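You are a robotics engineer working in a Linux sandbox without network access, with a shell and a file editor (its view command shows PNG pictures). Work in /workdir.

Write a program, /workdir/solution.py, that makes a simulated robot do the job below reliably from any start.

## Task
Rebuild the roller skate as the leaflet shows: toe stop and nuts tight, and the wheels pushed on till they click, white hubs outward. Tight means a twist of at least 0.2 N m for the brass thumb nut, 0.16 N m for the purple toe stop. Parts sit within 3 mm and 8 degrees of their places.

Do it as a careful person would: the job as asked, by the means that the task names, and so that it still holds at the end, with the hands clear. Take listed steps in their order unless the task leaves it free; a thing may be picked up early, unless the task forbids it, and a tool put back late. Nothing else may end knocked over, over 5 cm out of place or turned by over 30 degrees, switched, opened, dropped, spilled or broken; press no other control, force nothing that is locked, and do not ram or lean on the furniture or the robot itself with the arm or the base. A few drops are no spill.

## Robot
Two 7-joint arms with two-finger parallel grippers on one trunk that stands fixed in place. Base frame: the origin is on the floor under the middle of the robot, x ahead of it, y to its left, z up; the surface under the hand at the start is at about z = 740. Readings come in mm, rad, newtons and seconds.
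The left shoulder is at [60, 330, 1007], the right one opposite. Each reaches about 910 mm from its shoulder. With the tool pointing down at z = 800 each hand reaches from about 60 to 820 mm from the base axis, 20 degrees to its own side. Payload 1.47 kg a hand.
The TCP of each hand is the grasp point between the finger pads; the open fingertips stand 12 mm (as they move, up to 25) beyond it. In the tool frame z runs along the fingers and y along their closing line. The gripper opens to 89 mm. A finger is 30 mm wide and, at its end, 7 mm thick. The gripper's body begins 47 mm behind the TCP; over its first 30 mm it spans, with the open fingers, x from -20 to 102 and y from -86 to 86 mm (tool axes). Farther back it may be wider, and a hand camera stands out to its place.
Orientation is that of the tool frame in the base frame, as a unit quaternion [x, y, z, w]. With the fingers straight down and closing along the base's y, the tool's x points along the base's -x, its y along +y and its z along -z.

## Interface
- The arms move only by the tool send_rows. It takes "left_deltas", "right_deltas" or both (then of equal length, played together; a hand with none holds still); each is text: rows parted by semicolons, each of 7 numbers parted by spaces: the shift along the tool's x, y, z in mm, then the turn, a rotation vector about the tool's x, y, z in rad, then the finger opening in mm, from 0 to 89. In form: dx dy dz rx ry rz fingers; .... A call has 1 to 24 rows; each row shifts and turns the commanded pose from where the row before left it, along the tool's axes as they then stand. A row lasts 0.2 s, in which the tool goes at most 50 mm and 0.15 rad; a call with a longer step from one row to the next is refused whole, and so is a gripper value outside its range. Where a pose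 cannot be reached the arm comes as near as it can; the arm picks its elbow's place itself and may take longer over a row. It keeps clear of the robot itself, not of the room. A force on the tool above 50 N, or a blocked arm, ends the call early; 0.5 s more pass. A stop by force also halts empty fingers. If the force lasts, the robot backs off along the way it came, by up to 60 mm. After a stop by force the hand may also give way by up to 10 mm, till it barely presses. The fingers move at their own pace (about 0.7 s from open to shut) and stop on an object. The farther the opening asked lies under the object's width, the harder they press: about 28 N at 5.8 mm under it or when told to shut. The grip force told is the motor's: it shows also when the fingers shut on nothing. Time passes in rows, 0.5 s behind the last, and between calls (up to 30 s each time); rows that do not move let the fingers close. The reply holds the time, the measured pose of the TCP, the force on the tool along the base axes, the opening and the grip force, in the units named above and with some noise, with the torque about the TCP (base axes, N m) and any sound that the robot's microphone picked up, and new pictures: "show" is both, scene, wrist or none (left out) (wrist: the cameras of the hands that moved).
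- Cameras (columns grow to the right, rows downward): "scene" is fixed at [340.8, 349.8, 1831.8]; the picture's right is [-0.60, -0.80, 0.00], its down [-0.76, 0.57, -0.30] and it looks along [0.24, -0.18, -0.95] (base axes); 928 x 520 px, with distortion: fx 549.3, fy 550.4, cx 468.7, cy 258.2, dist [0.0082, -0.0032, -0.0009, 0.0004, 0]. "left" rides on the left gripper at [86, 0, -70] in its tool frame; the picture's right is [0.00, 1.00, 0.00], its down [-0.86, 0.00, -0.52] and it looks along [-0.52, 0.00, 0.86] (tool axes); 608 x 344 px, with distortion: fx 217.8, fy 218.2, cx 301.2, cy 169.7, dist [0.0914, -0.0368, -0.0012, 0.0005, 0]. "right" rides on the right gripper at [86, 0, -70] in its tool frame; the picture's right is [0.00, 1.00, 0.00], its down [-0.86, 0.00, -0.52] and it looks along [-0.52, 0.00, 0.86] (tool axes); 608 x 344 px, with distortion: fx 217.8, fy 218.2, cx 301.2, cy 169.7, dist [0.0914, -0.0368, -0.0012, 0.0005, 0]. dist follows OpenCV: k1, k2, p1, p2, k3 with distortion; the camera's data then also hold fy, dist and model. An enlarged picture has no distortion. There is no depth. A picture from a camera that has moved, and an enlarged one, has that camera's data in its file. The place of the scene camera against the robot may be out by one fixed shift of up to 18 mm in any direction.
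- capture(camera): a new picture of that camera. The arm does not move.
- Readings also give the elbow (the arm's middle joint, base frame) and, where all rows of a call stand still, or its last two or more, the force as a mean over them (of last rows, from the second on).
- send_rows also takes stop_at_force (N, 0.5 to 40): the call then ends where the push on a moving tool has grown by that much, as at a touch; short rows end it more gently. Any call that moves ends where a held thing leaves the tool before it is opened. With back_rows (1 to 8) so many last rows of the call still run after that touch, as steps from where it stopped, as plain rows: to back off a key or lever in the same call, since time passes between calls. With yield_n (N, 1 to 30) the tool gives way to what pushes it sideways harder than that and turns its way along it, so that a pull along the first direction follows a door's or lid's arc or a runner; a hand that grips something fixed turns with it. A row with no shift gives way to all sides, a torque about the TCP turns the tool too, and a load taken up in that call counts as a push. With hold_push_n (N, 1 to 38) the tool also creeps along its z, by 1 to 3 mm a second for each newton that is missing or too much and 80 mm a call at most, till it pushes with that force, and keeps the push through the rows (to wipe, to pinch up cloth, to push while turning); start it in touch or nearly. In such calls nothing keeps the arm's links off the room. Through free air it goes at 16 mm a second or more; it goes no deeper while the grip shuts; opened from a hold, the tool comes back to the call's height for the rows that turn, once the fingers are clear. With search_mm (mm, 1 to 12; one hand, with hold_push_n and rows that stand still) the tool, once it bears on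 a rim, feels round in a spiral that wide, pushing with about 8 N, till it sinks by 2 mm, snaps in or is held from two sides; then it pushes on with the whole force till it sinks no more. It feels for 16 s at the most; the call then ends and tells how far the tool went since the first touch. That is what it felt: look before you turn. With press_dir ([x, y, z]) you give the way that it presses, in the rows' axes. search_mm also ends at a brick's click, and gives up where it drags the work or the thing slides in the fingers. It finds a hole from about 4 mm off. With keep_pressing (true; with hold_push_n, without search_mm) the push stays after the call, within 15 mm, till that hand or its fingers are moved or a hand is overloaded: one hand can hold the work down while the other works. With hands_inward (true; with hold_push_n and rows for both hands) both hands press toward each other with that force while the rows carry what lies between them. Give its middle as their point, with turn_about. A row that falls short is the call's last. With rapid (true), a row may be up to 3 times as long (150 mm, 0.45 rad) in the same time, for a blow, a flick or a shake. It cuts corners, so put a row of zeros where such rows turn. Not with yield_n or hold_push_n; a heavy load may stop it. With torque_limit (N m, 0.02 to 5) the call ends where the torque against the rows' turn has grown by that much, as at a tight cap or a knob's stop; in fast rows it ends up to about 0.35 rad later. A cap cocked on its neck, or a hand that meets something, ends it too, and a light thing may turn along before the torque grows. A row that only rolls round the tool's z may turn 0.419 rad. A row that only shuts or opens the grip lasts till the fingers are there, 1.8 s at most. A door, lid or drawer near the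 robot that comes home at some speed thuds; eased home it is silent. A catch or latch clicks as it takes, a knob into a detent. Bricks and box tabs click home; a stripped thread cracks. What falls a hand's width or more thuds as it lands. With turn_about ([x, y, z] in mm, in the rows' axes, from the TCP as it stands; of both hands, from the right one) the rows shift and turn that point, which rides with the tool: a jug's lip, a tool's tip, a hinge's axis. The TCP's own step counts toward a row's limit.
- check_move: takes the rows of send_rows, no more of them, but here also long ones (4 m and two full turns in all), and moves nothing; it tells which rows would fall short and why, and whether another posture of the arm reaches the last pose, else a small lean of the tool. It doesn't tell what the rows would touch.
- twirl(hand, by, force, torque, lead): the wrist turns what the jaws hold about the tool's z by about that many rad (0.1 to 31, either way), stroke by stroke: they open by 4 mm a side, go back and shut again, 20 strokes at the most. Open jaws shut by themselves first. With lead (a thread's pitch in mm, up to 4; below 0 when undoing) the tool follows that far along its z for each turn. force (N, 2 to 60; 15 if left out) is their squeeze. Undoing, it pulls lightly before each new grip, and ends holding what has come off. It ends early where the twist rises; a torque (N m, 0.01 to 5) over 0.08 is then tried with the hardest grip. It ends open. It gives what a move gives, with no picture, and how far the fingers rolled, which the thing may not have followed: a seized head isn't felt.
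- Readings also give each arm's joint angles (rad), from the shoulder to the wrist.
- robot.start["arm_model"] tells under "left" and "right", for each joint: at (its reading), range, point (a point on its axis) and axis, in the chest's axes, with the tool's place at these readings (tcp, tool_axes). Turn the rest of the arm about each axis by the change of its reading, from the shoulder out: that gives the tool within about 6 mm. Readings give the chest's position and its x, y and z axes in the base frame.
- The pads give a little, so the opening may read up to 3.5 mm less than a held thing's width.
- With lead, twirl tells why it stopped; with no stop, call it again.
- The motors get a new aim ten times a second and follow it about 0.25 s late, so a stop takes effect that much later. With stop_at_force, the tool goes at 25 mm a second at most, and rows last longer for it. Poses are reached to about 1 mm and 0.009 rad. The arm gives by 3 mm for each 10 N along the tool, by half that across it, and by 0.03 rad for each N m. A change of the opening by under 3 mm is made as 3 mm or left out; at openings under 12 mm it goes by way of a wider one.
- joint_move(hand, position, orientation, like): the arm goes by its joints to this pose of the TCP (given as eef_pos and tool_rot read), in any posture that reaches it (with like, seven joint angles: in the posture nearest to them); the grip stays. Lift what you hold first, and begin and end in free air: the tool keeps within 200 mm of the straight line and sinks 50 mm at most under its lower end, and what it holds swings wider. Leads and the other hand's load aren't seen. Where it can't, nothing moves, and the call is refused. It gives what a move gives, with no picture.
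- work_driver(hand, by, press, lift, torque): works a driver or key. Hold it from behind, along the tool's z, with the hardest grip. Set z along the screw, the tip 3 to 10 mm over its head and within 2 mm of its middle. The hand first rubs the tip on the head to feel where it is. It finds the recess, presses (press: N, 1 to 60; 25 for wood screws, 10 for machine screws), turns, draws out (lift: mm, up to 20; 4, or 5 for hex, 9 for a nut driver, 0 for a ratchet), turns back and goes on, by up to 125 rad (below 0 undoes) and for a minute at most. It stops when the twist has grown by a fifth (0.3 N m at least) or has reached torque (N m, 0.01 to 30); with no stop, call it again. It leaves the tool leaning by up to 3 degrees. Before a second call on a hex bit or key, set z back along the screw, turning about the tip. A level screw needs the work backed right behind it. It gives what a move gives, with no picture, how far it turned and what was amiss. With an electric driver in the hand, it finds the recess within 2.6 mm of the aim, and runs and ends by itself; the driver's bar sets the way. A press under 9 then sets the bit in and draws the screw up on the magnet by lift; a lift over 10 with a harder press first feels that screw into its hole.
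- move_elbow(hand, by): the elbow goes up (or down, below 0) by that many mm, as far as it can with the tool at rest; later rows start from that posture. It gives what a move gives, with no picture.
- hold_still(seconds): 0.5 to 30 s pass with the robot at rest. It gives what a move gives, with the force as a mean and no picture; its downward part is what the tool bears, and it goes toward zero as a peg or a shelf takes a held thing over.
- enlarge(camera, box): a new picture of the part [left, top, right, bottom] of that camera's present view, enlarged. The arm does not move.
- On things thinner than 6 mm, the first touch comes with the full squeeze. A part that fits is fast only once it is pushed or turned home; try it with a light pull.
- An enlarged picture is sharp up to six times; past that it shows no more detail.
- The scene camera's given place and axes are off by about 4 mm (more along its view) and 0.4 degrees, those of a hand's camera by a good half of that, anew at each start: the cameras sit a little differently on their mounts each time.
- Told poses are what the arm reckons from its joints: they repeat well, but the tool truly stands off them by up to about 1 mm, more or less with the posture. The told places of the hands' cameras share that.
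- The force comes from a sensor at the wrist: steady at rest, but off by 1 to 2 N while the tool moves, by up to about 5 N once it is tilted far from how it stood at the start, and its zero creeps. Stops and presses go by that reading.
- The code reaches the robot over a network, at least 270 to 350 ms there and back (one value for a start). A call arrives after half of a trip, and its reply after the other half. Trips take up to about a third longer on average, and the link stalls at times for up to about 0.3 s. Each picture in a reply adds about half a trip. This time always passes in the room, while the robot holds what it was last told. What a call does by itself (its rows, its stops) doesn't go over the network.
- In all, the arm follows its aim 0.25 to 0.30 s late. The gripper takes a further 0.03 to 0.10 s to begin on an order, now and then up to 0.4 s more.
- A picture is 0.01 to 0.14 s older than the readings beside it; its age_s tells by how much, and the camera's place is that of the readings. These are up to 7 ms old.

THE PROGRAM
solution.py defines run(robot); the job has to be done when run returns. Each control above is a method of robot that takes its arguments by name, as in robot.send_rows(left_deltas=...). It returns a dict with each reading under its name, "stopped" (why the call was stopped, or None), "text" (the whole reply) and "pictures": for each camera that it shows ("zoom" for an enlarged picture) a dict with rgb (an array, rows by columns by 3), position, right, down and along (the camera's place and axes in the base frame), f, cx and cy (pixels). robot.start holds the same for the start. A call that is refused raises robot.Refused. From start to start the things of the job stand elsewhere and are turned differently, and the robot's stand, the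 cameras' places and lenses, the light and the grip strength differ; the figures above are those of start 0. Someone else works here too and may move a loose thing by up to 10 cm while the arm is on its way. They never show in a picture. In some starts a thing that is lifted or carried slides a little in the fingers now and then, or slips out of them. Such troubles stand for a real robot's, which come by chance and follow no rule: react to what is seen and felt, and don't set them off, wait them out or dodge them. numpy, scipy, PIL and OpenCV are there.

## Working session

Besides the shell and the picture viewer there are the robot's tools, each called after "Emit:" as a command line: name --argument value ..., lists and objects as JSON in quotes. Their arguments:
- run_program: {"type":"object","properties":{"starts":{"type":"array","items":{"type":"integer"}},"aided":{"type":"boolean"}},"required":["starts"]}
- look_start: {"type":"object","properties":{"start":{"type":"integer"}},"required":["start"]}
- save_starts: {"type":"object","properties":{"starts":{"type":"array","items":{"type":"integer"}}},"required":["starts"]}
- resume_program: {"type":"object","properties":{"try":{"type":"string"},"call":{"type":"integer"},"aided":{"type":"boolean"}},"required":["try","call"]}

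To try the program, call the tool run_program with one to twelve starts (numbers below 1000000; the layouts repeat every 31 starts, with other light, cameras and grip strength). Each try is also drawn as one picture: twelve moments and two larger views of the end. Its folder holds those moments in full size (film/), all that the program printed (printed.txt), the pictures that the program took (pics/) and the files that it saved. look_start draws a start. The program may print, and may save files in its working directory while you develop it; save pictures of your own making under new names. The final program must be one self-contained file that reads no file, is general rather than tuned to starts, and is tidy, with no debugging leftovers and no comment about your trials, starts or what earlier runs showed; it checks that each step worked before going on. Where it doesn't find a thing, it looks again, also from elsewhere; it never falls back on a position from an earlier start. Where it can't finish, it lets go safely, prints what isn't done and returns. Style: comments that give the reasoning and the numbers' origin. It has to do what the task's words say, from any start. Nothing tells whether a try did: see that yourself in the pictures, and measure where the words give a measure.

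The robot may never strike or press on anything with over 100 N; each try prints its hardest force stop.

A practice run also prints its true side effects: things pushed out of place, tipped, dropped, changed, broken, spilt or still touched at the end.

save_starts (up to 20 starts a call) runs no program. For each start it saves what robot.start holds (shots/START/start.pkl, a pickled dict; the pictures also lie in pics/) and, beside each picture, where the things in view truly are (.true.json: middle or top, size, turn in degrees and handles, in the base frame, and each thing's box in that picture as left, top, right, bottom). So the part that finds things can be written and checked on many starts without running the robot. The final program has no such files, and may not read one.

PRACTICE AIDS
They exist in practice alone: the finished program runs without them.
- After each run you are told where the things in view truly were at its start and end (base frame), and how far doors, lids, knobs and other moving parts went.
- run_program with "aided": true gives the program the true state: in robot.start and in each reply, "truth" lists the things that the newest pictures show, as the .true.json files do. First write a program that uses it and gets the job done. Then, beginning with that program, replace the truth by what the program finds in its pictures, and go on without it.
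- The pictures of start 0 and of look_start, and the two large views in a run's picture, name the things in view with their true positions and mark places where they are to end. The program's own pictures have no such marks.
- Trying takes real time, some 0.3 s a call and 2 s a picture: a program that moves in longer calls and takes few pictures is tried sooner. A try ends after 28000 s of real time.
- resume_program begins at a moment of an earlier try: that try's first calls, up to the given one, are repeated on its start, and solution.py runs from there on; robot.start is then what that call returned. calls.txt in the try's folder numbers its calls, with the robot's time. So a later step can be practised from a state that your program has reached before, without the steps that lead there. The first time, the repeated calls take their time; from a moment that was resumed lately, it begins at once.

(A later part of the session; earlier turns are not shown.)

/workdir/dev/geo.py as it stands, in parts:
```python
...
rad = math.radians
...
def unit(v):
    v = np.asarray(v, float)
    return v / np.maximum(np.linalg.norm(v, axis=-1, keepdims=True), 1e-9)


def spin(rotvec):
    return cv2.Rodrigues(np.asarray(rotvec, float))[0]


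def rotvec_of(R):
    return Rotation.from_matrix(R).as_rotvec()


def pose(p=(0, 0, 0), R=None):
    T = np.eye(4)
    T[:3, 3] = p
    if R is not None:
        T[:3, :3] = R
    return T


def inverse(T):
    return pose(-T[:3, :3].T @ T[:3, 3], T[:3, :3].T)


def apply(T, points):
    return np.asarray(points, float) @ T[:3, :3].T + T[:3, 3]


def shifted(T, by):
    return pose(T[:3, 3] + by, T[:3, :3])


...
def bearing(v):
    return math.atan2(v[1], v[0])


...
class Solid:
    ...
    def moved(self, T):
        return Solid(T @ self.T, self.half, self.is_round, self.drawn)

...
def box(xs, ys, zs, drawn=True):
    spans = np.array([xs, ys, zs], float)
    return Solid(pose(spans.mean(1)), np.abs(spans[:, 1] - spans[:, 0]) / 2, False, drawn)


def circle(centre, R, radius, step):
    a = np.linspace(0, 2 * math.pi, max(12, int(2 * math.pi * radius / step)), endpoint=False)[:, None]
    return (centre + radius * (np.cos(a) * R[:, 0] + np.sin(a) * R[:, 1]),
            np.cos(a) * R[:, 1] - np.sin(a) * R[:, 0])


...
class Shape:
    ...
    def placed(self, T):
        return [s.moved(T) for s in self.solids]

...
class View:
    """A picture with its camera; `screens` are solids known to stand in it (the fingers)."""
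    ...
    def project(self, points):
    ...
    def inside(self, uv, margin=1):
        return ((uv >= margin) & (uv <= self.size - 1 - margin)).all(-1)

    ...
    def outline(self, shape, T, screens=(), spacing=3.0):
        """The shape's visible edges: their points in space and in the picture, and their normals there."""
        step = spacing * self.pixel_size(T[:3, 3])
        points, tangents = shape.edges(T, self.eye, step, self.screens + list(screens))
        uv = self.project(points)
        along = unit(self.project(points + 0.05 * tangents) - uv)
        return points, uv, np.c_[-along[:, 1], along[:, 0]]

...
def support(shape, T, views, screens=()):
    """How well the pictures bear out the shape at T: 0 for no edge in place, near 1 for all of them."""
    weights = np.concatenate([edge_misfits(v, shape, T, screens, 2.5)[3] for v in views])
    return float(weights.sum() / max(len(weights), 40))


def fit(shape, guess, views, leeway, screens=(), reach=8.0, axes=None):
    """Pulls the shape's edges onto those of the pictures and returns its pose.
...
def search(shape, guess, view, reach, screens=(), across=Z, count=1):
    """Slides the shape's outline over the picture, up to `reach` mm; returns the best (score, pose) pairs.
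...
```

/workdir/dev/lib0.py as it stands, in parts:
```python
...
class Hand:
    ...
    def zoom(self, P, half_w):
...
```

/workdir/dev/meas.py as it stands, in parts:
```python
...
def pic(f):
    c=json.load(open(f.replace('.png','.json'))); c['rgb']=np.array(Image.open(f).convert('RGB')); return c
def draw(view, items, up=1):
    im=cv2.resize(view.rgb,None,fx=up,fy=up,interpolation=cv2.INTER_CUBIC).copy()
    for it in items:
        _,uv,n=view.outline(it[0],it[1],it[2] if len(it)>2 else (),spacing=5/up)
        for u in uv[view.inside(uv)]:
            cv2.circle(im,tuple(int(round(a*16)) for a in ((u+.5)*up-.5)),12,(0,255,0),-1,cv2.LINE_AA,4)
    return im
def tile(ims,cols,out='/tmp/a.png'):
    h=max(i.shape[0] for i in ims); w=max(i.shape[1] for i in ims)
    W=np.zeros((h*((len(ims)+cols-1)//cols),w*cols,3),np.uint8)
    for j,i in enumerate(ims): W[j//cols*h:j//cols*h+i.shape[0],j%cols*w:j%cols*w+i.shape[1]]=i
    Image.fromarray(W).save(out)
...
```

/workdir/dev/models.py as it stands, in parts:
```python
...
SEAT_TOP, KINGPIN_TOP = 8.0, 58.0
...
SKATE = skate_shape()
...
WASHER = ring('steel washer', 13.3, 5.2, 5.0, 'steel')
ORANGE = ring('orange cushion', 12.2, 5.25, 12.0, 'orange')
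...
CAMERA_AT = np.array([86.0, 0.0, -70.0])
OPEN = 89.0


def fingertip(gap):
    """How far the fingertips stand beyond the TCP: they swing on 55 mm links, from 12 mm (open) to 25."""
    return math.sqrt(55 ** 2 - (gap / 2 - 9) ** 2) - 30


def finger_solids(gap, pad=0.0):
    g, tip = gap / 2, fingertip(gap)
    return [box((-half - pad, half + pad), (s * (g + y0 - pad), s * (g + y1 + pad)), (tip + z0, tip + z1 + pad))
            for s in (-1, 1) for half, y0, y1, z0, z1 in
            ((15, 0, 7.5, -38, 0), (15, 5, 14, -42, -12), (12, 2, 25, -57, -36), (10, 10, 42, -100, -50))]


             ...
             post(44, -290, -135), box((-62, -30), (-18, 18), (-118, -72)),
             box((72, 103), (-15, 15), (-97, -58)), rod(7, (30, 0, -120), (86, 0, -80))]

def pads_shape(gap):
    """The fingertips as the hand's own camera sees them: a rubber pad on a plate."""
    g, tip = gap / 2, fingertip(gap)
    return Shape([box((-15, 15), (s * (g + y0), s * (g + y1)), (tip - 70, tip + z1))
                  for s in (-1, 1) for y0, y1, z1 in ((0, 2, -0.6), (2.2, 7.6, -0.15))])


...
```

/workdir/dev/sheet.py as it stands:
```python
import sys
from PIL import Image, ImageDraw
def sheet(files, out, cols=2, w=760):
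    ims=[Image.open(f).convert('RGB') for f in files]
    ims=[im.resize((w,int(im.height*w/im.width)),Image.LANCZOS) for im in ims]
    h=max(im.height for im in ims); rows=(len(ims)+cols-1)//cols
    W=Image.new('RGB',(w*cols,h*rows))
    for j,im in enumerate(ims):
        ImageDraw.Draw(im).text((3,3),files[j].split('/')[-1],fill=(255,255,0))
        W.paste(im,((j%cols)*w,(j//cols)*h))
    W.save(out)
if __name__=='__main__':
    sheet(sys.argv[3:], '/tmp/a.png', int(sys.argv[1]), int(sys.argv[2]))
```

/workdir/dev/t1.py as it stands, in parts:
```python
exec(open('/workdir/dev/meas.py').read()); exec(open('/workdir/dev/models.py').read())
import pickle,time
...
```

```bash
cd /workdir/dev; python3 - <<'E'
import re
s=open('models.py').read()
s=s.replace("(12, 2, 25, -57, -36), (10, 10, 42, -100, -50))]","(12, 2, 25, -57, -36), (10, 10, 52, -100, -52))]")
s=s.replace("box((72, 103), (-15, 15), (-97, -58))","box((72, 103), (-15, 15), (-98, -64))")
open('models.py','w').write(s)
E
cat > arm.py <<'E'


# ---------------------------------------------------------------- the arms

class Trouble(Exception):
    """A step that did not work out."""


class Chain:
    """An arm's joints as robot.start gives them. It works on whole stacks of postures at once."""

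    def __init__(self, start, name):
        model = start['arm_model'][name]
        chest = pose(start['chest position'], np.transpose(start['chest axes']))
        self.rest = np.array(model['at'])
        self.low, self.high = np.transpose(model['range'])
        self.points = apply(chest, model['point'])
        self.axes = unit(np.array(model['axis']) @ chest[:3, :3].T)
        self.tool = chest @ pose(model['tcp'], spin(rotvec_of(np.transpose(model['tool_axes']))))
        self.shoulder = self.points[0]
        self.length = np.linalg.norm(self.points[[3, 4]] - self.points[[1, 3]], axis=1).sum()

    def forward(self, q):
        """The tool's poses, and each joint's point and axis."""
        T, points, axes = np.tile(np.eye(4), (len(q), 1, 1)), [], []
        for point, axis, angles in zip(self.points, self.axes, (q - self.rest).T):
            points.append(T[:, :3, :3] @ point + T[:, :3, 3])
            axes.append(T[:, :3, :3] @ axis)
            link = np.tile(np.eye(4), (len(q), 1, 1))
            link[:, :3, :3] = Rotation.from_rotvec(angles[:, None] * axis).as_matrix()
            link[:, :3, 3] = point - link[:, :3, :3] @ point
            T = T @ link
        return T @ self.tool, np.stack(points, 1), np.stack(axes, 1)

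    def solve(self, targets):
        """Elbow-up postures for these tool poses, and by how many mm each misses."""
        out = targets[:, :3, 3] - 200 * targets[:, :3, 2] - self.shoulder
        q = np.tile([0, 0.2, 0, 1.6, 0, 1.0, 0], (len(targets), 1))
        q[:, 0] = np.arctan2(out[:, 1], out[:, 0]) * np.sign(self.axes[0, 2])
        T, _, axes = self.forward(q)
        between = T[:, :3, :3].transpose(0, 2, 1) @ targets[:, :3, :3]
        roll = np.arctan2(between[:, 1, 0] - between[:, 0, 1], between[:, 0, 0] + between[:, 1, 1])
        q[:, 6] = roll * np.sign(axes[0, 6] @ T[0, :3, 2])
        for pull in np.r_[np.full(22, 0.15), np.zeros(8)]:
            T, points, axes = self.forward(q)
            error = np.c_[(targets[:, :3, 3] - T[:, :3, 3]) / 300,
                          rotvec_of(targets[:, :3, :3] @ T[:, :3, :3].transpose(0, 2, 1))]
            Jt = np.concatenate([np.cross(axes, T[:, None, :3, 3] - points) / 300, axes], 2)
            J = Jt.transpose(0, 2, 1)
            untwist = -pull * q * (0, 0, 1, 0, 1, 0, 0)  # the spare freedom keeps upper arm and forearm untwisted
            rest = error[..., None] - J @ untwist[..., None]
            step = untwist + (Jt @ np.linalg.solve(J @ Jt + 2e-3 * np.eye(6), rest))[..., 0]
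            step *= np.minimum(1, 0.4 / np.maximum(np.abs(step).max(1, keepdims=True), 1e-9))
            q = np.clip(q + step, self.low, self.high)
        return q, 300 * np.linalg.norm(error, axis=1)


class Arm:
    """One arm with its gripper and camera. T is the measured pose of the tool, `aim` the commanded one."""

    def __init__(self, robot, name):
        self.robot, self.name = robot, name
        self.chain = Chain(robot.start, name)
        self.read(robot.start)
        self.aim, self.opening = self.T, OPEN
        self.camera_error = np.zeros(3)

    def read(self, reply):
        own = {key[len(self.name) + 1:]: value for key, value in reply.items() if key.startswith(self.name)}
        self.T = pose(own['eef_pos'], Rotation.from_quat(own['tool_rot']).as_matrix())
        self.joints, self.gap = np.array(own['joint angles']), own['finger_gap']
        self.force, self.torque = np.array(own['wrist_force']), np.array(own['torque'])
        self.stopped, self.text = reply['stopped'], reply['text']
        trace(self, reply)  #D

    def send(self, rows, **options):
        text = '; '.join(' '.join(f'{n:.5f}' for n in (*row, self.opening)) for row in rows)
        self.read(self.robot.send_rows(**{f'{self.name}_deltas': text}, **options))

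    def move(self, *poses, step=40.0, turn=0.13, **options):
        """Commands the tool through these poses in straight lines; returns why it stopped early, if it did."""
        rows, last = [], self.aim
        for T in poses:
            shift, rotvec = T[:3, 3] - last[:3, 3], rotvec_of(last[:3, :3].T @ T[:3, :3])
            n = max(1, math.ceil(max(np.linalg.norm(shift) / step, np.linalg.norm(rotvec) / turn)))
            rows += [np.r_[shift @ last[:3, :3] @ spin(rotvec * k / n), rotvec] / n for k in range(n)]
            last = T
        for first in range(0, len(rows), 24):
            self.send(rows[first:first + 24], **options)
            if self.stopped:
                break
        self.aim = self.T if self.stopped else last
        return self.stopped

    def steer(self, T, **options):
        """Like move, but makes up for how far the joints now hang behind the command."""
        return self.move(pose(T[:3, 3] + self.aim[:3, 3] - self.T[:3, 3],
                              T[:3, :3] @ self.T[:3, :3].T @ self.aim[:3, :3]), **options)

    def swing(self, T):
        """Goes by the joints, which also untwists the arm."""
        like = self.chain.solve(T[None])[0][0]
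        self.read(self.robot.joint_move(hand=self.name, position=T[:3, 3].tolist(), like=like.tolist(),
                                        orientation=Rotation.from_matrix(T[:3, :3]).as_quat().tolist()))
        self.aim = self.T if self.stopped else T

    def fingers(self, opening):
        self.opening = opening
        self.send([np.zeros(6)])

    def view_of(self, picture):
        fingers = [s.moved(self.T) for s in finger_solids(self.gap, 0.8)]
        return View(picture, self.T[:3, :3] @ self.camera_error, fingers)

    def look(self, points=None):
        """A picture of the hand's camera, enlarged so as just to hold these points if any are given."""
        if points is None:
            return self.view_of(self.robot.capture(camera=self.name)['pictures'][self.name])
        return self.view_of(enlarged(self.robot, self.name, self.lens_view(self.T), points))

    def lens_view(self, T):
        """What the camera would be with the tool at T (with the start's picture in it)."""
        right, down, along = CAMERA_AXES @ T[:3, :3].T
        return View({**self.robot.start['pictures'][self.name], 'right': right, 'down': down, 'along': along,
                     'position': apply(T, CAMERA_AT + self.camera_error)})


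def enlarged(robot, camera, view, points):
    uv = view.project(points)
    low, high = uv.min(0), uv.max(0)
    half = view.size / 2 * np.clip(((high - low) / view.size).max(), 1 / 6, 1)  # sharp up to six times
    middle = np.clip((low + high) / 2, half, view.size - half)
    corners = np.r_[middle - half, middle + half]
    return robot.enlarge(camera=camera, box=[int(n) for n in corners])['pictures']['zoom']


def around(point, radius):
    """The corners of an octahedron: enough to frame a ball in a picture."""
    return point + radius * np.r_[np.eye(3), -np.eye(3)]
E
python3 - <<'E'
s=open('/workdir/dev/models.py').read()
s=s.replace("OPEN = 89.0\n","CAMERA_AXES = unit([[0, 1, 0], [-0.857, 0, -0.515], [-0.515, 0, 0.857]])  # right, down, along\nOPEN = 89.0\n")
open('/workdir/dev/models.py','w').write(s)
E
cat > dbg.py <<'E'


import pickle, os, time as _time
np.set_printoptions(precision=2, suppress=True, linewidth=200)
TRACE = [True]
_n = [0]
_seen = set()
def trace(arm, reply):
    if not TRACE[0] or not hasattr(arm, 'aim'): return
    import inspect
    names = [f.function for f in inspect.stack(0)[2:6]]
    names = [n for n in names if n not in ('send', 'run', '<module>')][:3]
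    extra = [l for l in reply['text'].split('\n') if not l.startswith(('left_', 'right_', 'time', 'chest'))]
    print(f"{reply['time']:.1f} {arm.name[0]} {'<'.join(names)} p{arm.T[:3,3].round(1)} F{arm.force} M{arm.torque} g{arm.gap} q{arm.joints.round(1)}", *extra)
def save_fit(name, view, items, note=''):
    im = view.rgb.copy()
    for it in items:
        _, uv, n = view.outline(it[0], it[1], it[2] if len(it) > 2 else (), spacing=6)
        for u in uv[view.inside(uv)]:
            cv2.circle(im, tuple(int(round(a * 16)) for a in u), 14, (0, 255, 0), -1, cv2.LINE_AA, 4)
    cv2.putText(im, note, (4, im.shape[0] - 6), 0, 0.45, (255, 255, 0), 1, cv2.LINE_AA)
    _n[0] += 1
    cv2.imwrite(f'f{_n[0]:03d}_{name}.jpg'.replace(' ', '_'), im[..., ::-1], [cv2.IMWRITE_JPEG_QUALITY, 88])
def deg(R): return np.degrees(rotvec_of(R[:3, :3]))
E
cat > e4.py <<'E'


def tilted(azimuth, tilt):
    return spin(azimuth * Z) @ np.diag([1.0, -1, -1]) @ spin(tilt * Y)

def ring_grip(kind, tilt, corner):
    R = tilted(0, tilt)
    return pose((0, 0, corner - kind.height / 2) - R @ (-15, 0, fingertip(kind.width)), R)

def calibrate(arm):
    arm.fingers(44)
    shape = pads_shape(arm.gap)
    pts = apply(arm.T, [(x, y, fingertip(arm.gap) + z) for x in (-17, 17) for y in (-33, 33) for z in (-20, 2)])
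    view = arm.look(pts); view.screens = []
    sc, T = search(shape, arm.T, view, 6, across=view.axes[2])[0]
    T = fit(shape, T, [view], [3, 3, 3, 1e-4, 1e-4, 1e-4])
    arm.camera_error = arm.camera_error - (T[:3, 3] - arm.T[:3, 3]) @ arm.T[:3, :3]
    print('calib', arm.name, sc, support(shape, T, [view]), arm.camera_error)
    save_fit('pads', view, [(shape, T)])

def locate(arm, kind, guess, reach, lee=(3, 3, 3, 1e-3, 1e-3, 1e-4)):
    view = arm.look(around(guess[:3, 3], kind.width / 2 + reach))
    sc, T = search(kind.shape, guess, view, reach)[0]
    T = fit(kind.shape, T, [view], lee)
    print('locate', kind.name, sc, support(kind.shape, T, [view]), T[:3, 3])
    save_fit(kind.name, view, [(kind.shape, T)])
    return T

def transfer(arm, kind, at, skate, x, seat, tilt, corner, az0, az1):
    G = ring_grip(kind, tilt, corner)
    P = pose(at, spin(az0 * Z))
    arm.opening = kind.width + 22
    arm.swing(shifted(P @ G, (1040 - at[2]) * Z))
    arm.move(shifted(P @ G, 35 * Z))
    T = locate(arm, kind, P, 10)
    P = pose(np.r_[T[:2, 3], at[2]], P[:3, :3])
    arm.steer(shifted(P @ G, 12 * Z))
    arm.steer(P @ G, stop_at_force=5)
    print('err', arm.T[:3, 3] - (P @ G)[:3, 3])
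    arm.fingers(0)
    held = inverse(arm.T) @ P
    arm.move(shifted(arm.aim, 20 * Z), step=8)
    top = apply(skate, (x, 0, KINGPIN_TOP))
    Q = pose(top + (kind.height / 2 + 10) * Z, spin(az1 * Z))
    look = shifted(Q @ G, 24 * Q[:3, 0])
    arm.move(shifted(arm.aim, (1020 - arm.aim[2, 3]) * Z), shifted(look, (1020 - look[2, 3]) * Z), look)
    view = arm.look(np.r_[around((arm.T @ held)[:3, 3], 17), around(top, 8), around(top - 50 * Z, 15)])
    T = fit(kind.shape, arm.T @ held, [view], (2, 2, 2, .05, .05, .05), reach=14)
    S = search(SKATE, skate, view, 4, kind.shape.placed(T))[0][1]
    S = fit(SKATE, S, [view], (2, 2, 2, 1e-3, 1e-3, 0.01), kind.shape.placed(T))
    print('held moved', (inverse(arm.T @ held) @ T)[:3, 3], deg(inverse(arm.T @ held) @ T), support(kind.shape, T, [view]), 'pin', apply(S, (x, 0, KINGPIN_TOP)), support(SKATE, S, [view], kind.shape.placed(T)))
    save_fit('held', view, [(kind.shape, T), (SKATE, S, kind.shape.placed(T))])
    held = inverse(arm.T) @ pose(T[:3, 3], (arm.T @ held)[:3, :3])
    top = apply(S, (x, 0, KINGPIN_TOP))
    def at_height(h):
        return pose(top + (kind.height / 2 + h) * Z, Q[:3, :3]) @ inverse(held)
    for h in (9, 5, 2):
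        arm.steer(at_height(h)); print('err', (arm.T @ held)[:3, 3] - top - (kind.height / 2 + h) * Z)
    view = arm.look(around((arm.T @ held)[:3, 3], 15))
    save_fit('over', view, [(kind.shape, arm.T @ held), (SKATE, S, kind.shape.placed(arm.T @ held))])
    arm.steer(at_height(seat - KINGPIN_TOP - 3), stop_at_force=5)
    print('bottom at', (inverse(S) @ arm.T @ held)[:3, 3] - kind.height / 2 * Z)
    arm.send([np.zeros(6)] * 3)
    arm.fingers(kind.width + 16)
    arm.move(shifted(arm.aim, 70 * Z)); print('lag', arm.T[:3, 3] - arm.aim[:3, 3])
    arm.move(shifted(arm.aim, (1040 - arm.aim[2, 3]) * Z)); print('lag', arm.T[:3, 3] - arm.aim[:3, 3])

def run(robot):
    left, right = Arm(robot, 'left'), Arm(robot, 'right')
    right.swing(pose((420, -450, 1100), tilted(-0.3, 0.5)))
    left.swing(pose((560, 350, 1040), tilted(0, 0.7)))
    calibrate(left); calibrate(right)
    skate = pose((717.6, 109.4, 900.3))
    transfer(left, WASHER, (690, 341, 760.5), skate, 42, 8, rad(40), -2.5, 0, -0.3)
    transfer(right, WASHER, (753, -40, 760.5), skate, -42, 8, rad(40), -2.5, 0.4, 0.6)
    transfer(left, ORANGE, (688, 396, 756), skate, 42, 13, rad(40), 2, 0, -0.3)
    transfer(right, ORANGE, (753, -95, 756), skate, -42, 13, rad(40), 2, 0.4, 0.6)
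E
cat geo.py models.py arm.py dbg.py e4.py > ../solution.py; cd ..; python3 -c "
import solution as s,pickle,numpy as np,time
st=pickle.load(open('shots/0/start.pkl','rb'))
for h in ('left','right'):
    c=s.Chain(st,h); print(c.length)
    T=np.array([s.pose((x,109,960),s.tilted(s.bearing(np.array([x,109,0])-c.shoulder)+a,t)) for x in (675,760) for t in (0.3,0.7) for a in (-1,0,1)])
    t0=time.time(); q,e=c.solve(T); print(time.time()-t0); print(np.c_[q,e,c.length-np.linalg.norm(c.forward(q)[1][:,4]-c.shoulder,axis=1)])
"
```

```text
648.7937868916565
0.01109170913696289
[[  0.17   0.53   0.12   1.39   0.23   1.08  -1.17   0.    77.69]
 [  0.34   0.42   0.     1.61   0.     0.82   0.     0.   114.28]
 [  0.52   0.53  -0.12   1.39  -0.23   1.08   1.17   0.    77.71]
 [ -0.09   0.47   0.32   1.63   0.66   0.87  -1.55   0.   118.01]
 [  0.34   0.28  -0.     2.03  -0.     0.13   0.     0.   202.61]
 [  0.78   0.47  -0.32   1.63  -0.66   0.87   1.55   0.   118.06]
 [  0.18   1.04   0.13   0.54   0.15   1.42  -1.08   0.     1.63]
 [  0.31   0.75   0.     1.08   0.     1.01   0.     0.    37.2 ]
 [  0.43   1.04  -0.13   0.54  -0.15   1.42   1.08   0.     1.65]
 [ -0.07   0.79   0.36   1.16   0.46   0.98  -1.37   0.    45.7 ]
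 [  0.31   0.53  -0.     1.66  -0.     0.26   0.     0.   123.55]
 [  0.68   0.79  -0.36   1.16  -0.46   0.97   1.37   0.    45.74]]
648.8419181395626
0.010998964309692383
[[  0.72   1.22  -0.19   0.23  -0.08   1.54   1.04  20.62   2.28]
 [  0.62   0.88  -0.     0.85  -0.     1.11   0.     0.    16.56]
 [  0.51   1.22   0.19   0.23   0.07   1.54  -1.04  20.57   2.27]
 [  0.96   0.9   -0.35   0.97  -0.42   1.04   1.32   0.    25.86]
 [  0.62   0.6   -0.     1.54  -0.     0.3    0.     0.   102.47]
 [  0.28   0.9    0.35   0.97   0.42   1.04  -1.32   0.    25.9 ]
 [  0.67   1.19  -0.22   0.34  -0.03   1.4    1.03  81.07   0.28]
 [  0.56   1.36   0.     0.03  -0.     1.38   0.    43.53  10.85]
 [  0.45   1.19   0.23   0.34   0.02   1.4   -1.03  81.12   0.3 ]
 [  0.72   1.41  -0.53   0.05  -0.09   1.34   1.15  37.58   9.65]
 [  0.56   0.9   -0.     1.04  -0.     0.51   0.     0.    32.71]
 [  0.4    1.41   0.53   0.05   0.08   1.34  -1.15  37.53   9.65]]
```

Emit:
run_program --starts '[0]' --aided true

```text
start 0: the program crashed; ended at 85 s after 51 calls; force stops 0; side effects: skate barrel0 is still touched; picture: runs/007_start0/film.png
truly, at the start (base frame, mm): steel washer middle [690.0, 341.0, 760.0], turned -88.0 degrees; orange cushion middle [688.0, 396.0, 756.0], turned -88.0 degrees; blue cushion middle [686.0, 451.0, 755.0], turned -88.0 degrees; steel washer middle [684.0, 506.0, 760.0], turned -88.0 degrees; skate truck middle [580.0, 515.0, 773.0], turned 2.0 degrees; steel washer middle [753.0, -40.0, 760.0], turned -90.0 degrees; orange cushion middle [753.0, -95.0, 756.0], turned -90.0 degrees; blue cushion middle [753.0, -150.0, 755.0], turned -90.0 degrees; steel washer middle [754.0, -205.0, 760.0], turned -90.0 degrees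; skate truck middle [650.0, -219.0, 773.0], turned 0.0 degrees; pink wheel middle [585.0, 334.0, 780.0], turned -65.0 degrees; pink wheel middle [583.0, 402.0, 780.0], turned -65.0 degrees; brass thumb nut middle [682.0, 564.0, 755.0], turned -88.0 degrees; pink wheel middle [648.0, -38.0, 780.0], turned -112.0 degrees; pink wheel middle [648.0, -106.0, 780.0], turned -112.0 degrees; brass thumb nut middle [754.0, -263.0, 755.0], turned -90.0 degrees
truly, at the end (base frame, mm): steel washer middle [760.0, 110.0, 913.0], turned -105.0 degrees; orange cushion middle [778.0, 119.0, 994.0], turned -105.0 degrees; blue cushion middle [686.0, 451.0, 755.0], turned -88.0 degrees; steel washer middle [684.0, 506.0, 760.0], turned -88.0 degrees; skate truck middle [580.0, 515.0, 773.0], turned 2.0 degrees; orange cushion middle [753.0, -95.0, 756.0], turned -90.0 degrees; blue cushion middle [753.0, -150.0, 755.0], turned -90.0 degrees; steel washer middle [754.0, -205.0, 760.0], turned -90.0 degrees; skate truck middle [650.0, -219.0, 773.0], turned 0.0 degrees; pink wheel middle [585.0, 334.0, 780.0], turned 0.0 degrees; pink wheel middle [583.0, 402.0, 780.0], turned 0.0 degrees; brass thumb nut middle [682.0, 564.0, 755.0], turned -88.0 degrees; pink wheel middle [648.0, -38.0, 780.0], turned -79.0 degrees; pink wheel middle [648.0, -106.0, 780.0], turned -80.0 degrees; brass thumb nut middle [754.0, -263.0, 755.0], turned -90.0 degrees; purple toe stop middle [528.0, -20.0, 756.0], turned -128.0 degrees
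move<transfer p[ 676.4  102.8 1037.1] F[-6.3 -5.  -5.3] M[ 0.04 -0.08  0.2 ] g42.8 q[ 0.5  0.5  0.1  1.4 -0.1  0.5  0.1] right joints allow a turn about the tool's z of: [3.491, -0.524] stops so far: 1
lag [-2.5  0.  -2.9]
71.5 l swing<transfer p[ 683.7  397.1 1065.2] F[0.6 0.  0.4] M[ 0.    0.12 -0.01] g42.8 q[-0.2  0.1  0.1  2.   0.2  0.4 -0.3] stops so far: 1
74.0 l move<transfer p[683.1 395.8 816.5] F[0.4 0.2 0.3] M[-0.03  0.07 -0.03] g45.6 q[-0.4  0.6  0.4  2.2  0.3 -0.3 -0.5] left joints allow a turn about the tool's z of: [5.411, -5.585] stops so far: 1
locate orange cushion 0.9144915342330933 0.85026499398725 [689.23 395.84 757.24]
75.9 l move<steer<transfer p[685.  395.9 792.1] F[0.3 0.1 0.2] M[-0.01  0.06 -0.02] g45.6 q[-0.4  0.6  0.4  2.1  0.3 -0.3 -0.5] left joints allow a turn about the tool's z of: [5.411, -5.585] stops so far: 1
77.3 l move<steer<transfer p[685.3 395.9 781.1] F[0.3 0.3 0.5] M[-0.04  0.08 -0.04] g45.6 q[-0.4  0.7  0.4  2.1  0.3 -0.3 -0.5] left joints allow a turn about the tool's z of: [5.236, -5.585] stops so far: 1
err [0.59 0.06 0.38]
78.6 l fingers<transfer p[685.2 396.1 781.2] F[0.1 0.2 0.5] M[-0.01  0.06 -0.02] g24.0 q[-0.4  0.7  0.4  2.1  0.3 -0.3 -0.5] left joints allow a turn about the tool's z of: [5.236, -5.585] stops so far: 1
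80.2 l move<transfer p[684.8 396.  800.6] F[0.7 0.2 0.6] M[-0.02  0.14 -0.02] g24.0 q[-0.4  0.6  0.4  2.1  0.3 -0.3 -0.5] left joints allow a turn about the tool's z of: [5.411, -5.585] stops so far: 1
83.9 l move<transfer p[ 775.2  120.  1019.4] F[-1.4  4.6 -1.2] M[-0.54 -0.24 -0.38] g24.0 q[ 0.2  0.5  0.1  1.5 -0.   0.4  0. ] left hand out of reach, approached as far as the arm can: row 14 (row 14: the arm would meet the other arm; short by 14.0 mm and 0.017 rad) left joints allow a turn about the tool's z of: [3.491, -3.316] stops so far: 1
Traceback (most recent call last):
  File "solution.py", line 759, in run
    transfer(left, ORANGE, (688, 396, 756), skate, 42, 13, rad(40), 2, 0, -0.3)
    ~~~~~~~~^^^^^^^^^^^^^^^^^^^^^^^^^^^^^^^^^^^^^^^^^^^^^^^^^^^^^^^^^^^^^^^^^^^
  File "solution.py", line 732, in transfer
    S = search(SKATE, skate, view, 4, kind.shape.placed(T))[0][1]
        ~~~~~~~~~~~~~~~~~~~~~~~~~~~~~~~~~~~~~~~~~~~~~~~~~~~^^^
IndexError: list index out of range
```

```bash
cd /workdir; sed -e "s/[a-z]* joints allow a turn about the tool's z of: \[[^]]*\]//" runs/007_start0/printed.txt | cut -c1-260 | head -62; ls runs/007_start0; python3 dev/sheet.py 3 608 runs/007_start0/f0*.jpg
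```

```text
3.8 r swing<_run_code p[ 420.1 -450.1 1100.2] F[-0.4 -0.4  0.3] M[ 0.05 -0.01  0.02] g88.8 q[-0.3 -0.7 -0.   2.5  0.   0.9 -0. ]
8.1 l swing<_run_code p[ 560.1  350.2 1039.7] F[0.2 0.4 0.1] M[-0.05  0.03 -0.03] g88.8 q[-0.  -0.3 -0.   2.5  0.1  0.3 -0.1]
9.7 l fingers<calibrate p[ 560.   350.  1039.7] F[0.  0.1 0.2] M[-0.02  0.02 -0.01] g44.0 q[-0.  -0.3 -0.   2.5  0.1  0.3 -0.1] 
calib left 0.2635302245616913 0.5144793997186908 [-0.67  0.5  -1.2 ]
12.0 r fingers<calibrate p[ 420.1 -450.1 1100.1] F[-0.1 -0.5  0.4] M[0.06 0.04 0.01] g44.4 q[-0.3 -0.7 -0.   2.5  0.   0.9 -0. ] 
calib right 0.15125970542430878 0.42937110161739117 [ 0.13 -0.51  2.97]
15.3 l swing<transfer p[ 684.7  341.7 1063.7] F[-0.1  0.4  0. ] M[-0.05  0.   -0.04] g44.0 q[-0.   0.1  0.   2.   0.   0.4 -0. ]
17.8 l move<transfer p[685.  341.  818.9] F[0.  0.2 0.4] M[-0.02  0.04 -0.02] g48.8 q[-0.1  0.5  0.1  2.2  0.1 -0.3 -0.1] 
locate steel washer 0.8550010919570923 0.8244313251122397 [691.05 341.01 761.91]
20.5 l move<steer<transfer p[687.2 340.7 796.1] F[ 0.3  0.1 -0.1] M[-0.02  0.03 -0.02] g48.8 q[-0.1  0.6  0.1  2.2  0.1 -0.3 -0.1] 
21.9 l move<steer<transfer p[686.8 341.6 784.2] F[0.2 0.1 0.6] M[-0.01  0.09 -0.01] g48.8 q[-0.1  0.6  0.1  2.1  0.1 -0.3 -0.1] 
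err [0.22 0.59 0.04]
23.5 l fingers<transfer p[686.7 341.2 784.1] F[0.3 0.4 0.5] M[-0.05  0.08 -0.04] g26.8 q[-0.1  0.6  0.1  2.1  0.1 -0.3 -0.1] 
25.1 l move<transfer p[686.5 340.9 803.7] F[0.  0.2 0.2] M[-0.02  0.04 -0.02] g26.8 q[-0.1  0.6  0.1  2.2  0.1 -0.3 -0.1] 
28.8 l move<transfer p[778.7 103.5 995.6] F[0.1 0.3 0.5] M[-0.02  0.07 -0.04] g26.8 q[ 0.2  0.6  0.1  1.5 -0.1  0.4  0.1] 
held moved [-0.81  0.21 -2.69] [-1.94 -0.3   0.  ] 0.6641580586528608 pin [761.05 109.92 960.15] 0.5670606576753112
30.9 l move<steer<transfer p[757.4 111.8 996.1] F[0.2 0.3 0.1] M[-0.02  0.05 -0.03] g26.8 q[ 0.2  0.5  0.1  1.6 -0.1  0.3  0.1] 
err [-0.32  0.84 -1.84]
32.1 l move<steer<transfer p[758.1 110.4 994.1] F[-0.1  0.2  0.2] M[-0.01  0.03 -0.02] g26.8 q[ 0.2  0.5  0.1  1.6 -0.1  0.3  0.1] 
err [ 0.32 -0.61  0.15]
33.4 l move<steer<transfer p[757.4 111.4 990.9] F[0.3 0.2 0.1] M[-0.02  0.06 -0.02] g26.8 q[ 0.2  0.5  0.1  1.6 -0.1  0.3  0.1] 
err [-0.37  0.45 -0.05]
35.7 l move<steer<transfer p[757.4 111.1 984. ] F[-0.2  0.5 -0.1] M[-0.06  0.04 -0.05] g26.8 q[ 0.2  0.5  0.1  1.6 -0.1  0.3  0.1]  stopped in row 1 (left hand): the force on the tool changed by as much as was asked; the commanded pose now lies on the row's li
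bottom at [41.72  0.08 53.07]
37.3 l transfer p[757.5 111.3 984.8] F[0.1 0.2 0.1] M[-0.01  0.04 -0.02] g26.8 q[ 0.2  0.5  0.1  1.6 -0.1  0.3  0.1] 
38.6 l fingers<transfer p[757.5 111.3 984.8] F[0.2 0.3 0.3] M[-0.03  0.05 -0.04] g42.8 q[ 0.2  0.5  0.1  1.6 -0.1  0.3  0.1] 
40.0 l move<transfer p[ 757.1  111.1 1053.8] F[0.4 0.3 0.1] M[-0.03  0.05 -0.04] g42.8 q[ 0.2  0.4  0.1  1.5 -0.1  0.5  0.1] 
lag [-0.3  0.  -0.2]
41.1 l move<transfer p[ 756.8  110.8 1041. ] F[0.1 0.1 0.2] M[-0.01  0.03 -0.02] g42.8 q[ 0.2  0.4  0.1  1.6 -0.1  0.4  0.1] 
lag [-0.6 -0.3  1. ]
44.4 r swing<transfer p[ 749.3  -42.8 1063.9] F[-0.3 -0.9 -0.2] M[0.09 0.   0.03] g44.4 q[ 0.4  0.5  0.   1.4 -0.   0.5  0. ]
47.5 r move<transfer p[748.9 -41.6 819.1] F[-0.1 -1.1  0.1] M[0.1  0.02 0.04] g48.4 q[ 0.4  0.8  0.   1.6 -0.   0.   0. ] 
locate steel washer 0.8759541511535645 0.8362903340535515 [752.4  -40.66 762.37]
49.4 r move<steer<transfer p[748.2 -43.1 796.5] F[-0.1 -1.   0. ] M[0.09 0.01 0.04] g48.4 q[ 0.4  0.9  0.   1.6 -0.  -0.   0. ] 
50.8 r move<steer<transfer p[748.5 -42.  784.6] F[-0.4 -0.9  0. ] M[ 0.09 -0.01  0.02] g48.4 q[ 0.4  0.9 -0.   1.6 -0.  -0.   0. ] 
err [0.22 0.4  0.44]
52.5 r fingers<transfer p[748.4 -42.  784.5] F[-0.3 -0.9  0.2] M[0.09 0.01 0.03] g26.0 q[ 0.4  0.9 -0.   1.6 -0.  -0.   0. ] 
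54.0 r move<transfer p[748.3 -41.6 804. ] F[-0.2 -0.7 -0.1] M[0.07 0.   0.01] g26.0 q[ 0.4  0.8 -0.   1.6 -0.  -0.   0. ] 
57.4 r move<transfer p[ 707.6   98.2 1007. ] F[  8.8 -25.9   8.7] M[ 2.07  1.06 -0.15] g26.0 q[ 0.5  0.6  0.1  1.4 -0.   0.4  0.1] 
held moved [-0.16 -0.18  0.88] [0.39 0.48 0.  ] 0.10616221394215769 pin [676.94 110.75 958.17] 0.1403754385917115
59.9 r move<steer<transfer p[687.5  98.1 994.9] F[-0.8 -1.9 -0.5] M[ 0.16 -0.07  0.01] g26.0 q[ 0.5  0.6  0.1  1.4 -0.   0.4  0.1]  stops so far: 1 stopped in row 1 (right hand): the arm was blocked (hand on the other arm); the commanded pose is now the measur
err [12.85 -9.82  2.03]
61.0 r move<steer<transfer p[680.8 100.8 994.2] F[ 8.9 -7.3  4.7] M[ 0.83  1.01 -0.11] g26.0 q[ 0.5  0.6  0.1  1.5 -0.1  0.4  0.1]  stops so far: 1
err [ 6.92 -7.47  5.38]
62.2 r move<steer<transfer p[679.2 103.5 990.3] F[ 14.9 -11.6   7.8] M[ 1.35  1.62 -0.15] g26.0 q[ 0.6  0.6  0.1  1.5 -0.1  0.4  0.1]  stops so far: 1
err [ 5.66 -5.04  4.5 ]
64.5 r move<steer<transfer p[678.9 102.8 986.1] F[-0.2 -1.2  0.4] M[ 0.08 -0.02  0.01] g26.0 q[ 0.6  0.6  0.1  1.5 -0.1  0.4  0.1]  stops so far: 1 stopped in row 1 (right hand): the force on the tool changed by as much as was asked (hand on the other arm); th
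bottom at [-36.43  -5.73  60.34]
66.0 r transfer p[678.8 103.4 986.3] F[-0.1 -1.1 -0.2] M[0.12 0.01 0.02] g26.0 q[ 0.6  0.6  0.1  1.5 -0.1  0.4  0.1]  stops so far: 1
67.3 r fingers<transfer p[678.8 103.4 986.4] F[-0.3 -0.8  0.1] M[ 0.08 -0.01  0.01] g42.8 q[ 0.6  0.6  0.1  1.5 -0.1  0.4  0.1]  stops so far: 1
68.8 r move<transfer p[ 677.5  101.9 1044.1] F[ -4.9  -4.8 -12.4] M[ 0.21 -0.35  0.15] g42.8 q[ 0.6  0.5  0.1  1.4 -0.1  0.5  0.1]  stops so far: 1
lag [ -1.4  -0.9 -12. ]
69.9 r move<transfer p[ 676.4  102.8 1037.1] F[-6.3 -5.  -5.3] M[ 0.04 -0.08  0.2 ] g42.8 q[ 0.5  0.5  0.1  1.4 -0.1  0.5  0.1]  stops so far: 1
lag [-2.5  0.  -2.9]
71.5 l swing<transfer p[ 683.7  397.1 1065.2] F[0.6 0.  0.4] M[ 0.    0.12 -0.01] g42.8 q[-0.2  0.1  0.1  2.   0.2  0.4 -0.3] stops so far: 1
74.0 l move<transfer p[683.1 395.8 816.5] F[0.4 0.2 0.3] M[-0.03  0.07 -0.03] g45.6 q[-0.4  0.6  0.4  2.2  0.3 -0.3 -0.5]  stops so far: 1
locate orange cushion 0.9144915342330933 0.85026499398725 [689.23 395.84 757.24]
75.9 l move<steer<transfer p[685.  395.9 792.1] F[0.3 0.1 0.2] M[-0.01  0.06 -0.02] g45.6 q[-0.4  0.6  0.4  2.1  0.3 -0.3 -0.5]  stops so far: 1
77.3 l move<steer<transfer p[685.3 395.9 781.1] F[0.3 0.3 0.5] M[-0.04  0.08 -0.04] g45.6 q[-0.4  0.7  0.4  2.1  0.3 -0.3 -0.5]  stops so far: 1
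err [0.59 0.06 0.38]
78.6 l fingers<transfer p[685.2 396.1 781.2] F[0.1 0.2 0.5] M[-0.01  0.06 -0.02] g24.0 q[-0.4  0.7  0.4  2.1  0.3 -0.3 -0.5]  stops so far: 1
80.2 l move<transfer p[684.8 396.  800.6] F[0.7 0.2 0.6] M[-0.02  0.14 -0.02] g24.0 q[-0.4  0.6  0.4  2.1  0.3 -0.3 -0.5]  stops so far: 1
calls.txt
f001_pads.jpg
f002_pads.jpg
f003_steel_washer.jpg
f004_held.jpg
f005_over.jpg
f006_steel_washer.jpg
f007_held.jpg
f008_over.jpg
f009_orange_cushion.jpg
film
film.png
pics
printed.txt
solution.py
```

View /tmp/a.png

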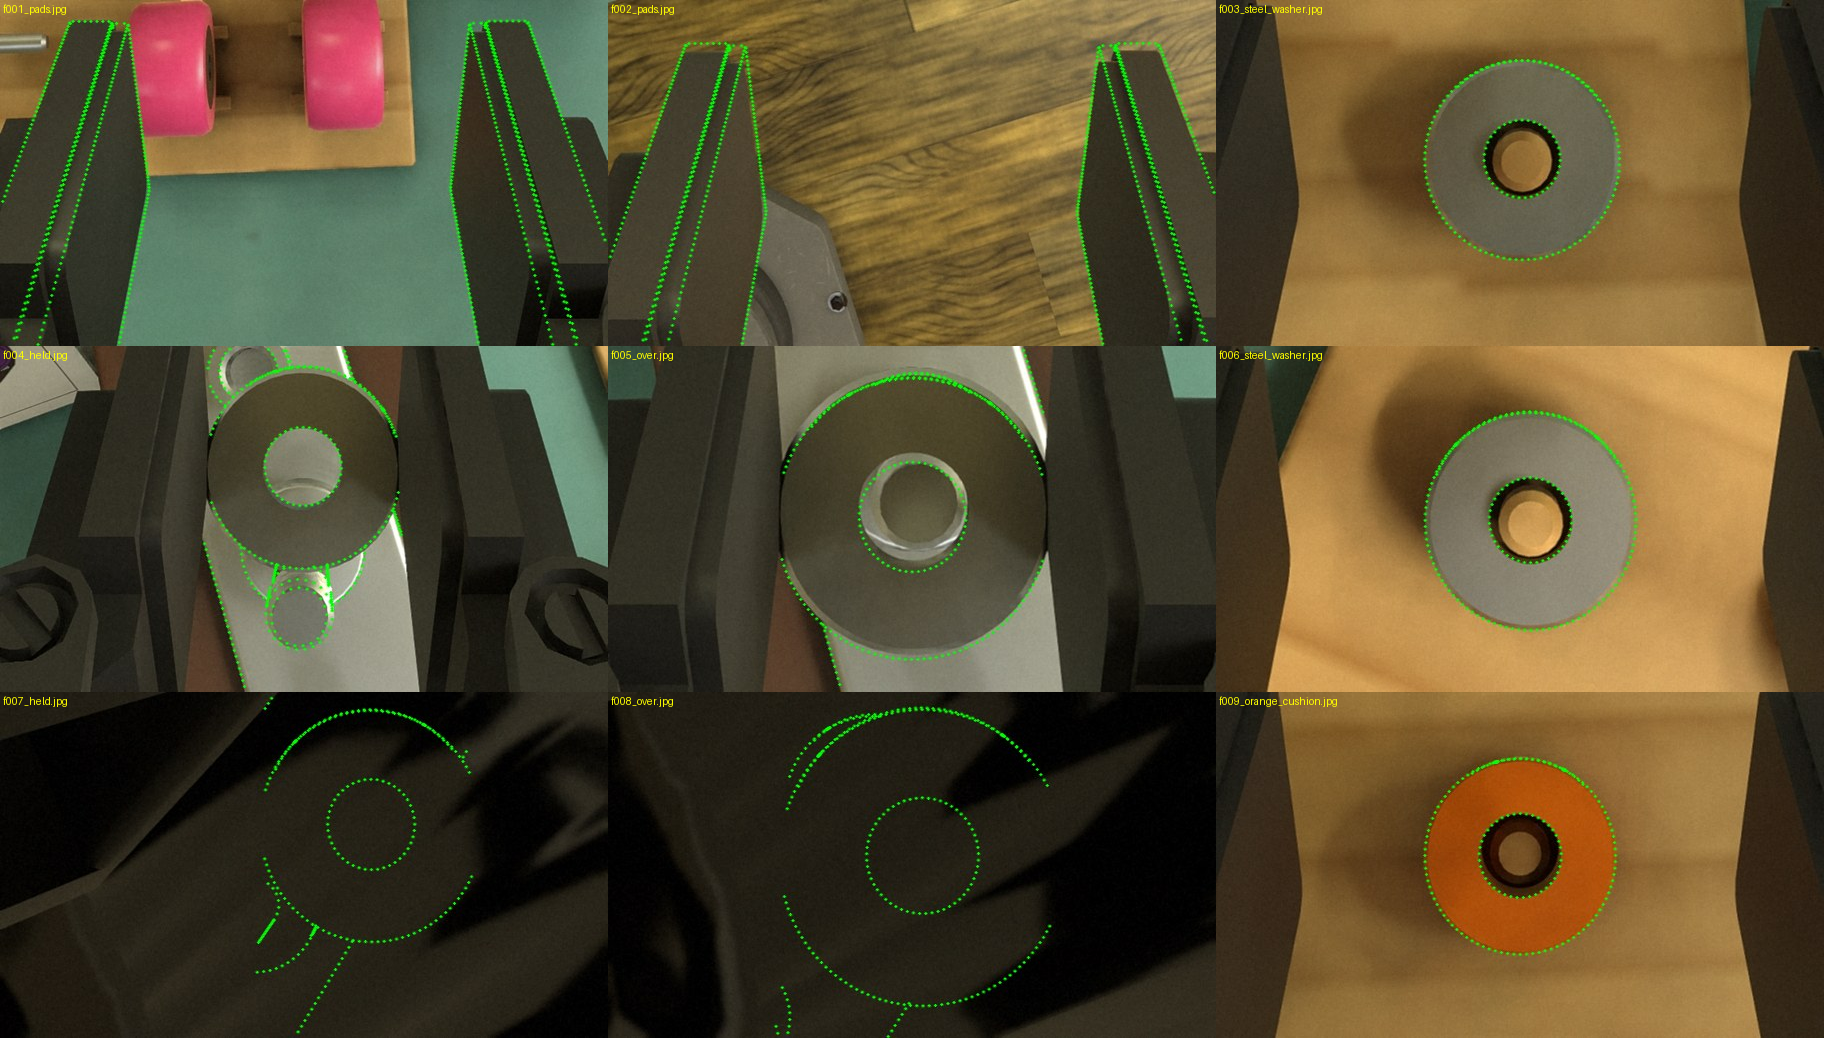

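```bash
cd /workdir; grep -o "stopped in.*" runs/007_start0/printed.txt; cat runs/007_start0/calls.txt | head -24 | tr '\n' ';'; ls runs/007_start0/pics | tr '\n' ' '; python3 - <<'E'
import json,glob,numpy as np
for f in sorted(glob.glob('/workdir/runs/007_start0/pics/*zoom.json'))[:5]:
    c=json.load(open(f)); print(f[-14:],c)
    r,d,a=(np.array(c[k]) for k in('right','down','along')); A=np.c_[-.857*d-.515*a, r, -.515*d+.857*a]; print(np.array(c['position'])-A@[86,0,-70])
E
```

```text
stopped in row 1 (left hand): the force on the tool changed by as much as was asked; the commanded pose now lies on the row's line, as far along as the tool got
stopped in row 1 (right hand): the arm was blocked (hand on the other arm); the commanded pose is now the measured one
stopped in row 1 (right hand): the force on the tool changed by as much as was asked (hand on the other arm); the commanded pose now lies on the row's line, as far along as the tool got
1 3.8 s joint_move;2 8.1 s joint_move;3 9.7 s send_rows;4 10.0 s enlarge;5 12.0 s send_rows;6 12.5 s enlarge;7 15.3 s joint_move;8 17.8 s send_rows;9 18.3 s enlarge;10 20.5 s send_rows;11 21.9 s send_rows;12 23.5 s send_rows;13 25.1 s send_rows;14 28.8 s send_rows;15 29.2 s enlarge;16 30.9 s send_rows;17 32.1 s send_rows;18 33.4 s send_rows;19 33.8 s enlarge;20 35.7 s send_rows;21 37.3 s send_rows;22 38.6 s send_rows;23 40.0 s send_rows;24 41.1 s send_rows;000_left.json 000_left.png 000_right.json 000_right.png 000_scene.json 000_scene.png 005_zoom.json 005_zoom.png 007_zoom.json 007_zoom.png 011_zoom.json 011_zoom.png 019_zoom.json 019_zoom.png 023_zoom.json 023_zoom.png 034_zoom.json 034_zoom.png 041_zoom.json 041_zoom.png 046_zoom.json 046_zoom.png 056_zoom.json 056_zoom.png 064_zoom.json 064_zoom.png /005_zoom.json {'position':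 [579.9, 349.4, 1148.3], 'right': [-0.0027, -1.0, -0.0021], 'down': [-0.9876, 0.0031, -0.1571], 'along': [0.1571, 0.0016, -0.9876], 'f': 904.2, 'cx': 304.8, 'cy': -61.4, 'age_s': 0.035}
[ 559.0972728  349.6835692 1039.3979428]
/007_zoom.json {'position': [459.2, -461.8, 1202.8], 'right': [-0.293, -0.9561, -0.0029], 'down': [-0.9553, 0.2926, 0.0427], 'along': [-0.04, 0.0153, -0.9991], 'f': 904.2, 'cx': 304.8, 'cy': -61.4, 'age_s': 0.03}
[ 419.0598444 -449.1875408 1100.2215924]
/011_zoom.json {'position': [705.1, 340.4, 927.6], 'right': [-0.0025, -1.0, -0.0025], 'down': [-0.9882, 0.0028, -0.1534], 'along': [0.1534, 0.0021, -0.9882], 'f': 1169.8, 'cx': 310.5, 'cy': -117.8, 'age_s': 0.048}
[683.8888456 340.7244136 818.7746872]
/019_zoom.json {'position': [797.0, 96.8, 1103.1], 'right': [-0.2963, -0.9551, -0.0061], 'down': [-0.9435, 0.2937, -0.153], 'along': [0.148, -0.0396, -0.9882], 'f': 942.7, 'cx': 309.0, 'cy': -134.5, 'age_s': 0.048}
[776.908778  103.7289044 994.289748 ]
/023_zoom.json {'position': [777.4, 105.1, 1099.4], 'right': [-0.2876, -0.9577, 0.0019], 'down': [-0.9471, 0.2842, -0.1491], 'along': [0.1422, -0.0447, -0.9888], 'f': 1320.6, 'cx': 314.3, 'cy': -197.1, 'age_s': 0.038}
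[756.5684068 111.1393824 990.6740228]
```

```bash
cd /workdir; cat > dev/t2.py <<'E'
exec(open('/workdir/dev/meas.py').read()); exec(open('/workdir/dev/models.py').read())
import pickle
st=pickle.load(open('/workdir/shots/0/start.pkl','rb'))
def campose(p): return pose(p['position'],spin(rotvec_of(np.c_[p['right'],p['down'],p['along']])))
ims=[]
for h,k,g in (('left','005',44.0),('right','007',44.4)):
    T0=pose(st[h+'_eef_pos'],Rotation.from_quat(st[h+'_tool_rot']).as_matrix()); M=inverse(T0)@campose(st['pictures'][h]); print(M[:3])
    p=pic(f'/workdir/runs/007_start0/pics/{k}_zoom.png'); v=View(p); T0=campose(p)@inverse(M); print(T0[:3,3])
    sh=pads_shape(g); res=[]
    for d in (-4,-2,0,2,4):
        for sc,T in search(sh,shifted(T0,d*v.axes[2]),v,6,across=v.axes[2],count=2):
            T=fit(sh,T,[v],[3,3,3,1e-4,1e-4,1e-4],reach=10); res.append((support(sh,T,[v]),T)); print(d,round(sc,2),round(res[-1][0],3),-(T[:3,3]-T0[:3,3])@T0[:3,:3])
    ims.append(draw(v,[(sh,max(res,key=lambda r:r[0])[1])],2))
tile(ims,1)
E
python3 dev/t2.py
```

```text
[[ -0.    -0.86  -0.52  85.6 ]
 [  1.    -0.     0.    -0.44]
 [ -0.    -0.52   0.86 -69.8 ]]
[ 559.56  349.31 1039.74]
-4 0.18 0.424 [-0.86  1.12  2.69]
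-4 0.11 0.268 [-4.11  0.11  2.7 ]
-2 0.2 0.534 [-0.9   1.13 -1.53]
-2 0.12 0.304 [2.32 0.05 3.28]
0 0.25 0.534 [-0.9   1.13 -1.54]
0 0.12 0.308 [2.32 0.06 3.22]
2 0.23 0.534 [-0.9   1.13 -1.54]
2 0.12 0.309 [2.3  0.07 3.14]
4 0.2 0.534 [-0.9   1.13 -1.54]
4 0.13 0.335 [ 2.31  0.07 -6.13]
[[ -0.    -0.86  -0.52  85.94]
 [  1.    -0.     0.    -0.04]
 [ -0.    -0.52   0.86 -70.13]]
[ 419.46 -449.27 1100.  ]
-4 0.21 0.527 [-0.48 -1.1   3.94]
-4 0.11 0.349 [2.67 0.05 8.31]
-2 0.18 0.527 [-0.48 -1.1   3.94]
-2 0.11 0.302 [2.68 0.03 5.04]
0 0.15 0.393 [-0.55 -1.12  2.13]
0 0.12 0.339 [ 2.75 -0.   -0.23]
2 0.14 0.339 [ 2.75 -0.   -0.24]
2 0.13 0.366 [-0.52 -1.11 -1.87]
4 0.13 0.336 [-0.52 -1.11 -5.18]
4 0.11 0.309 [ 2.47 -2.3  -0.8 ]
```

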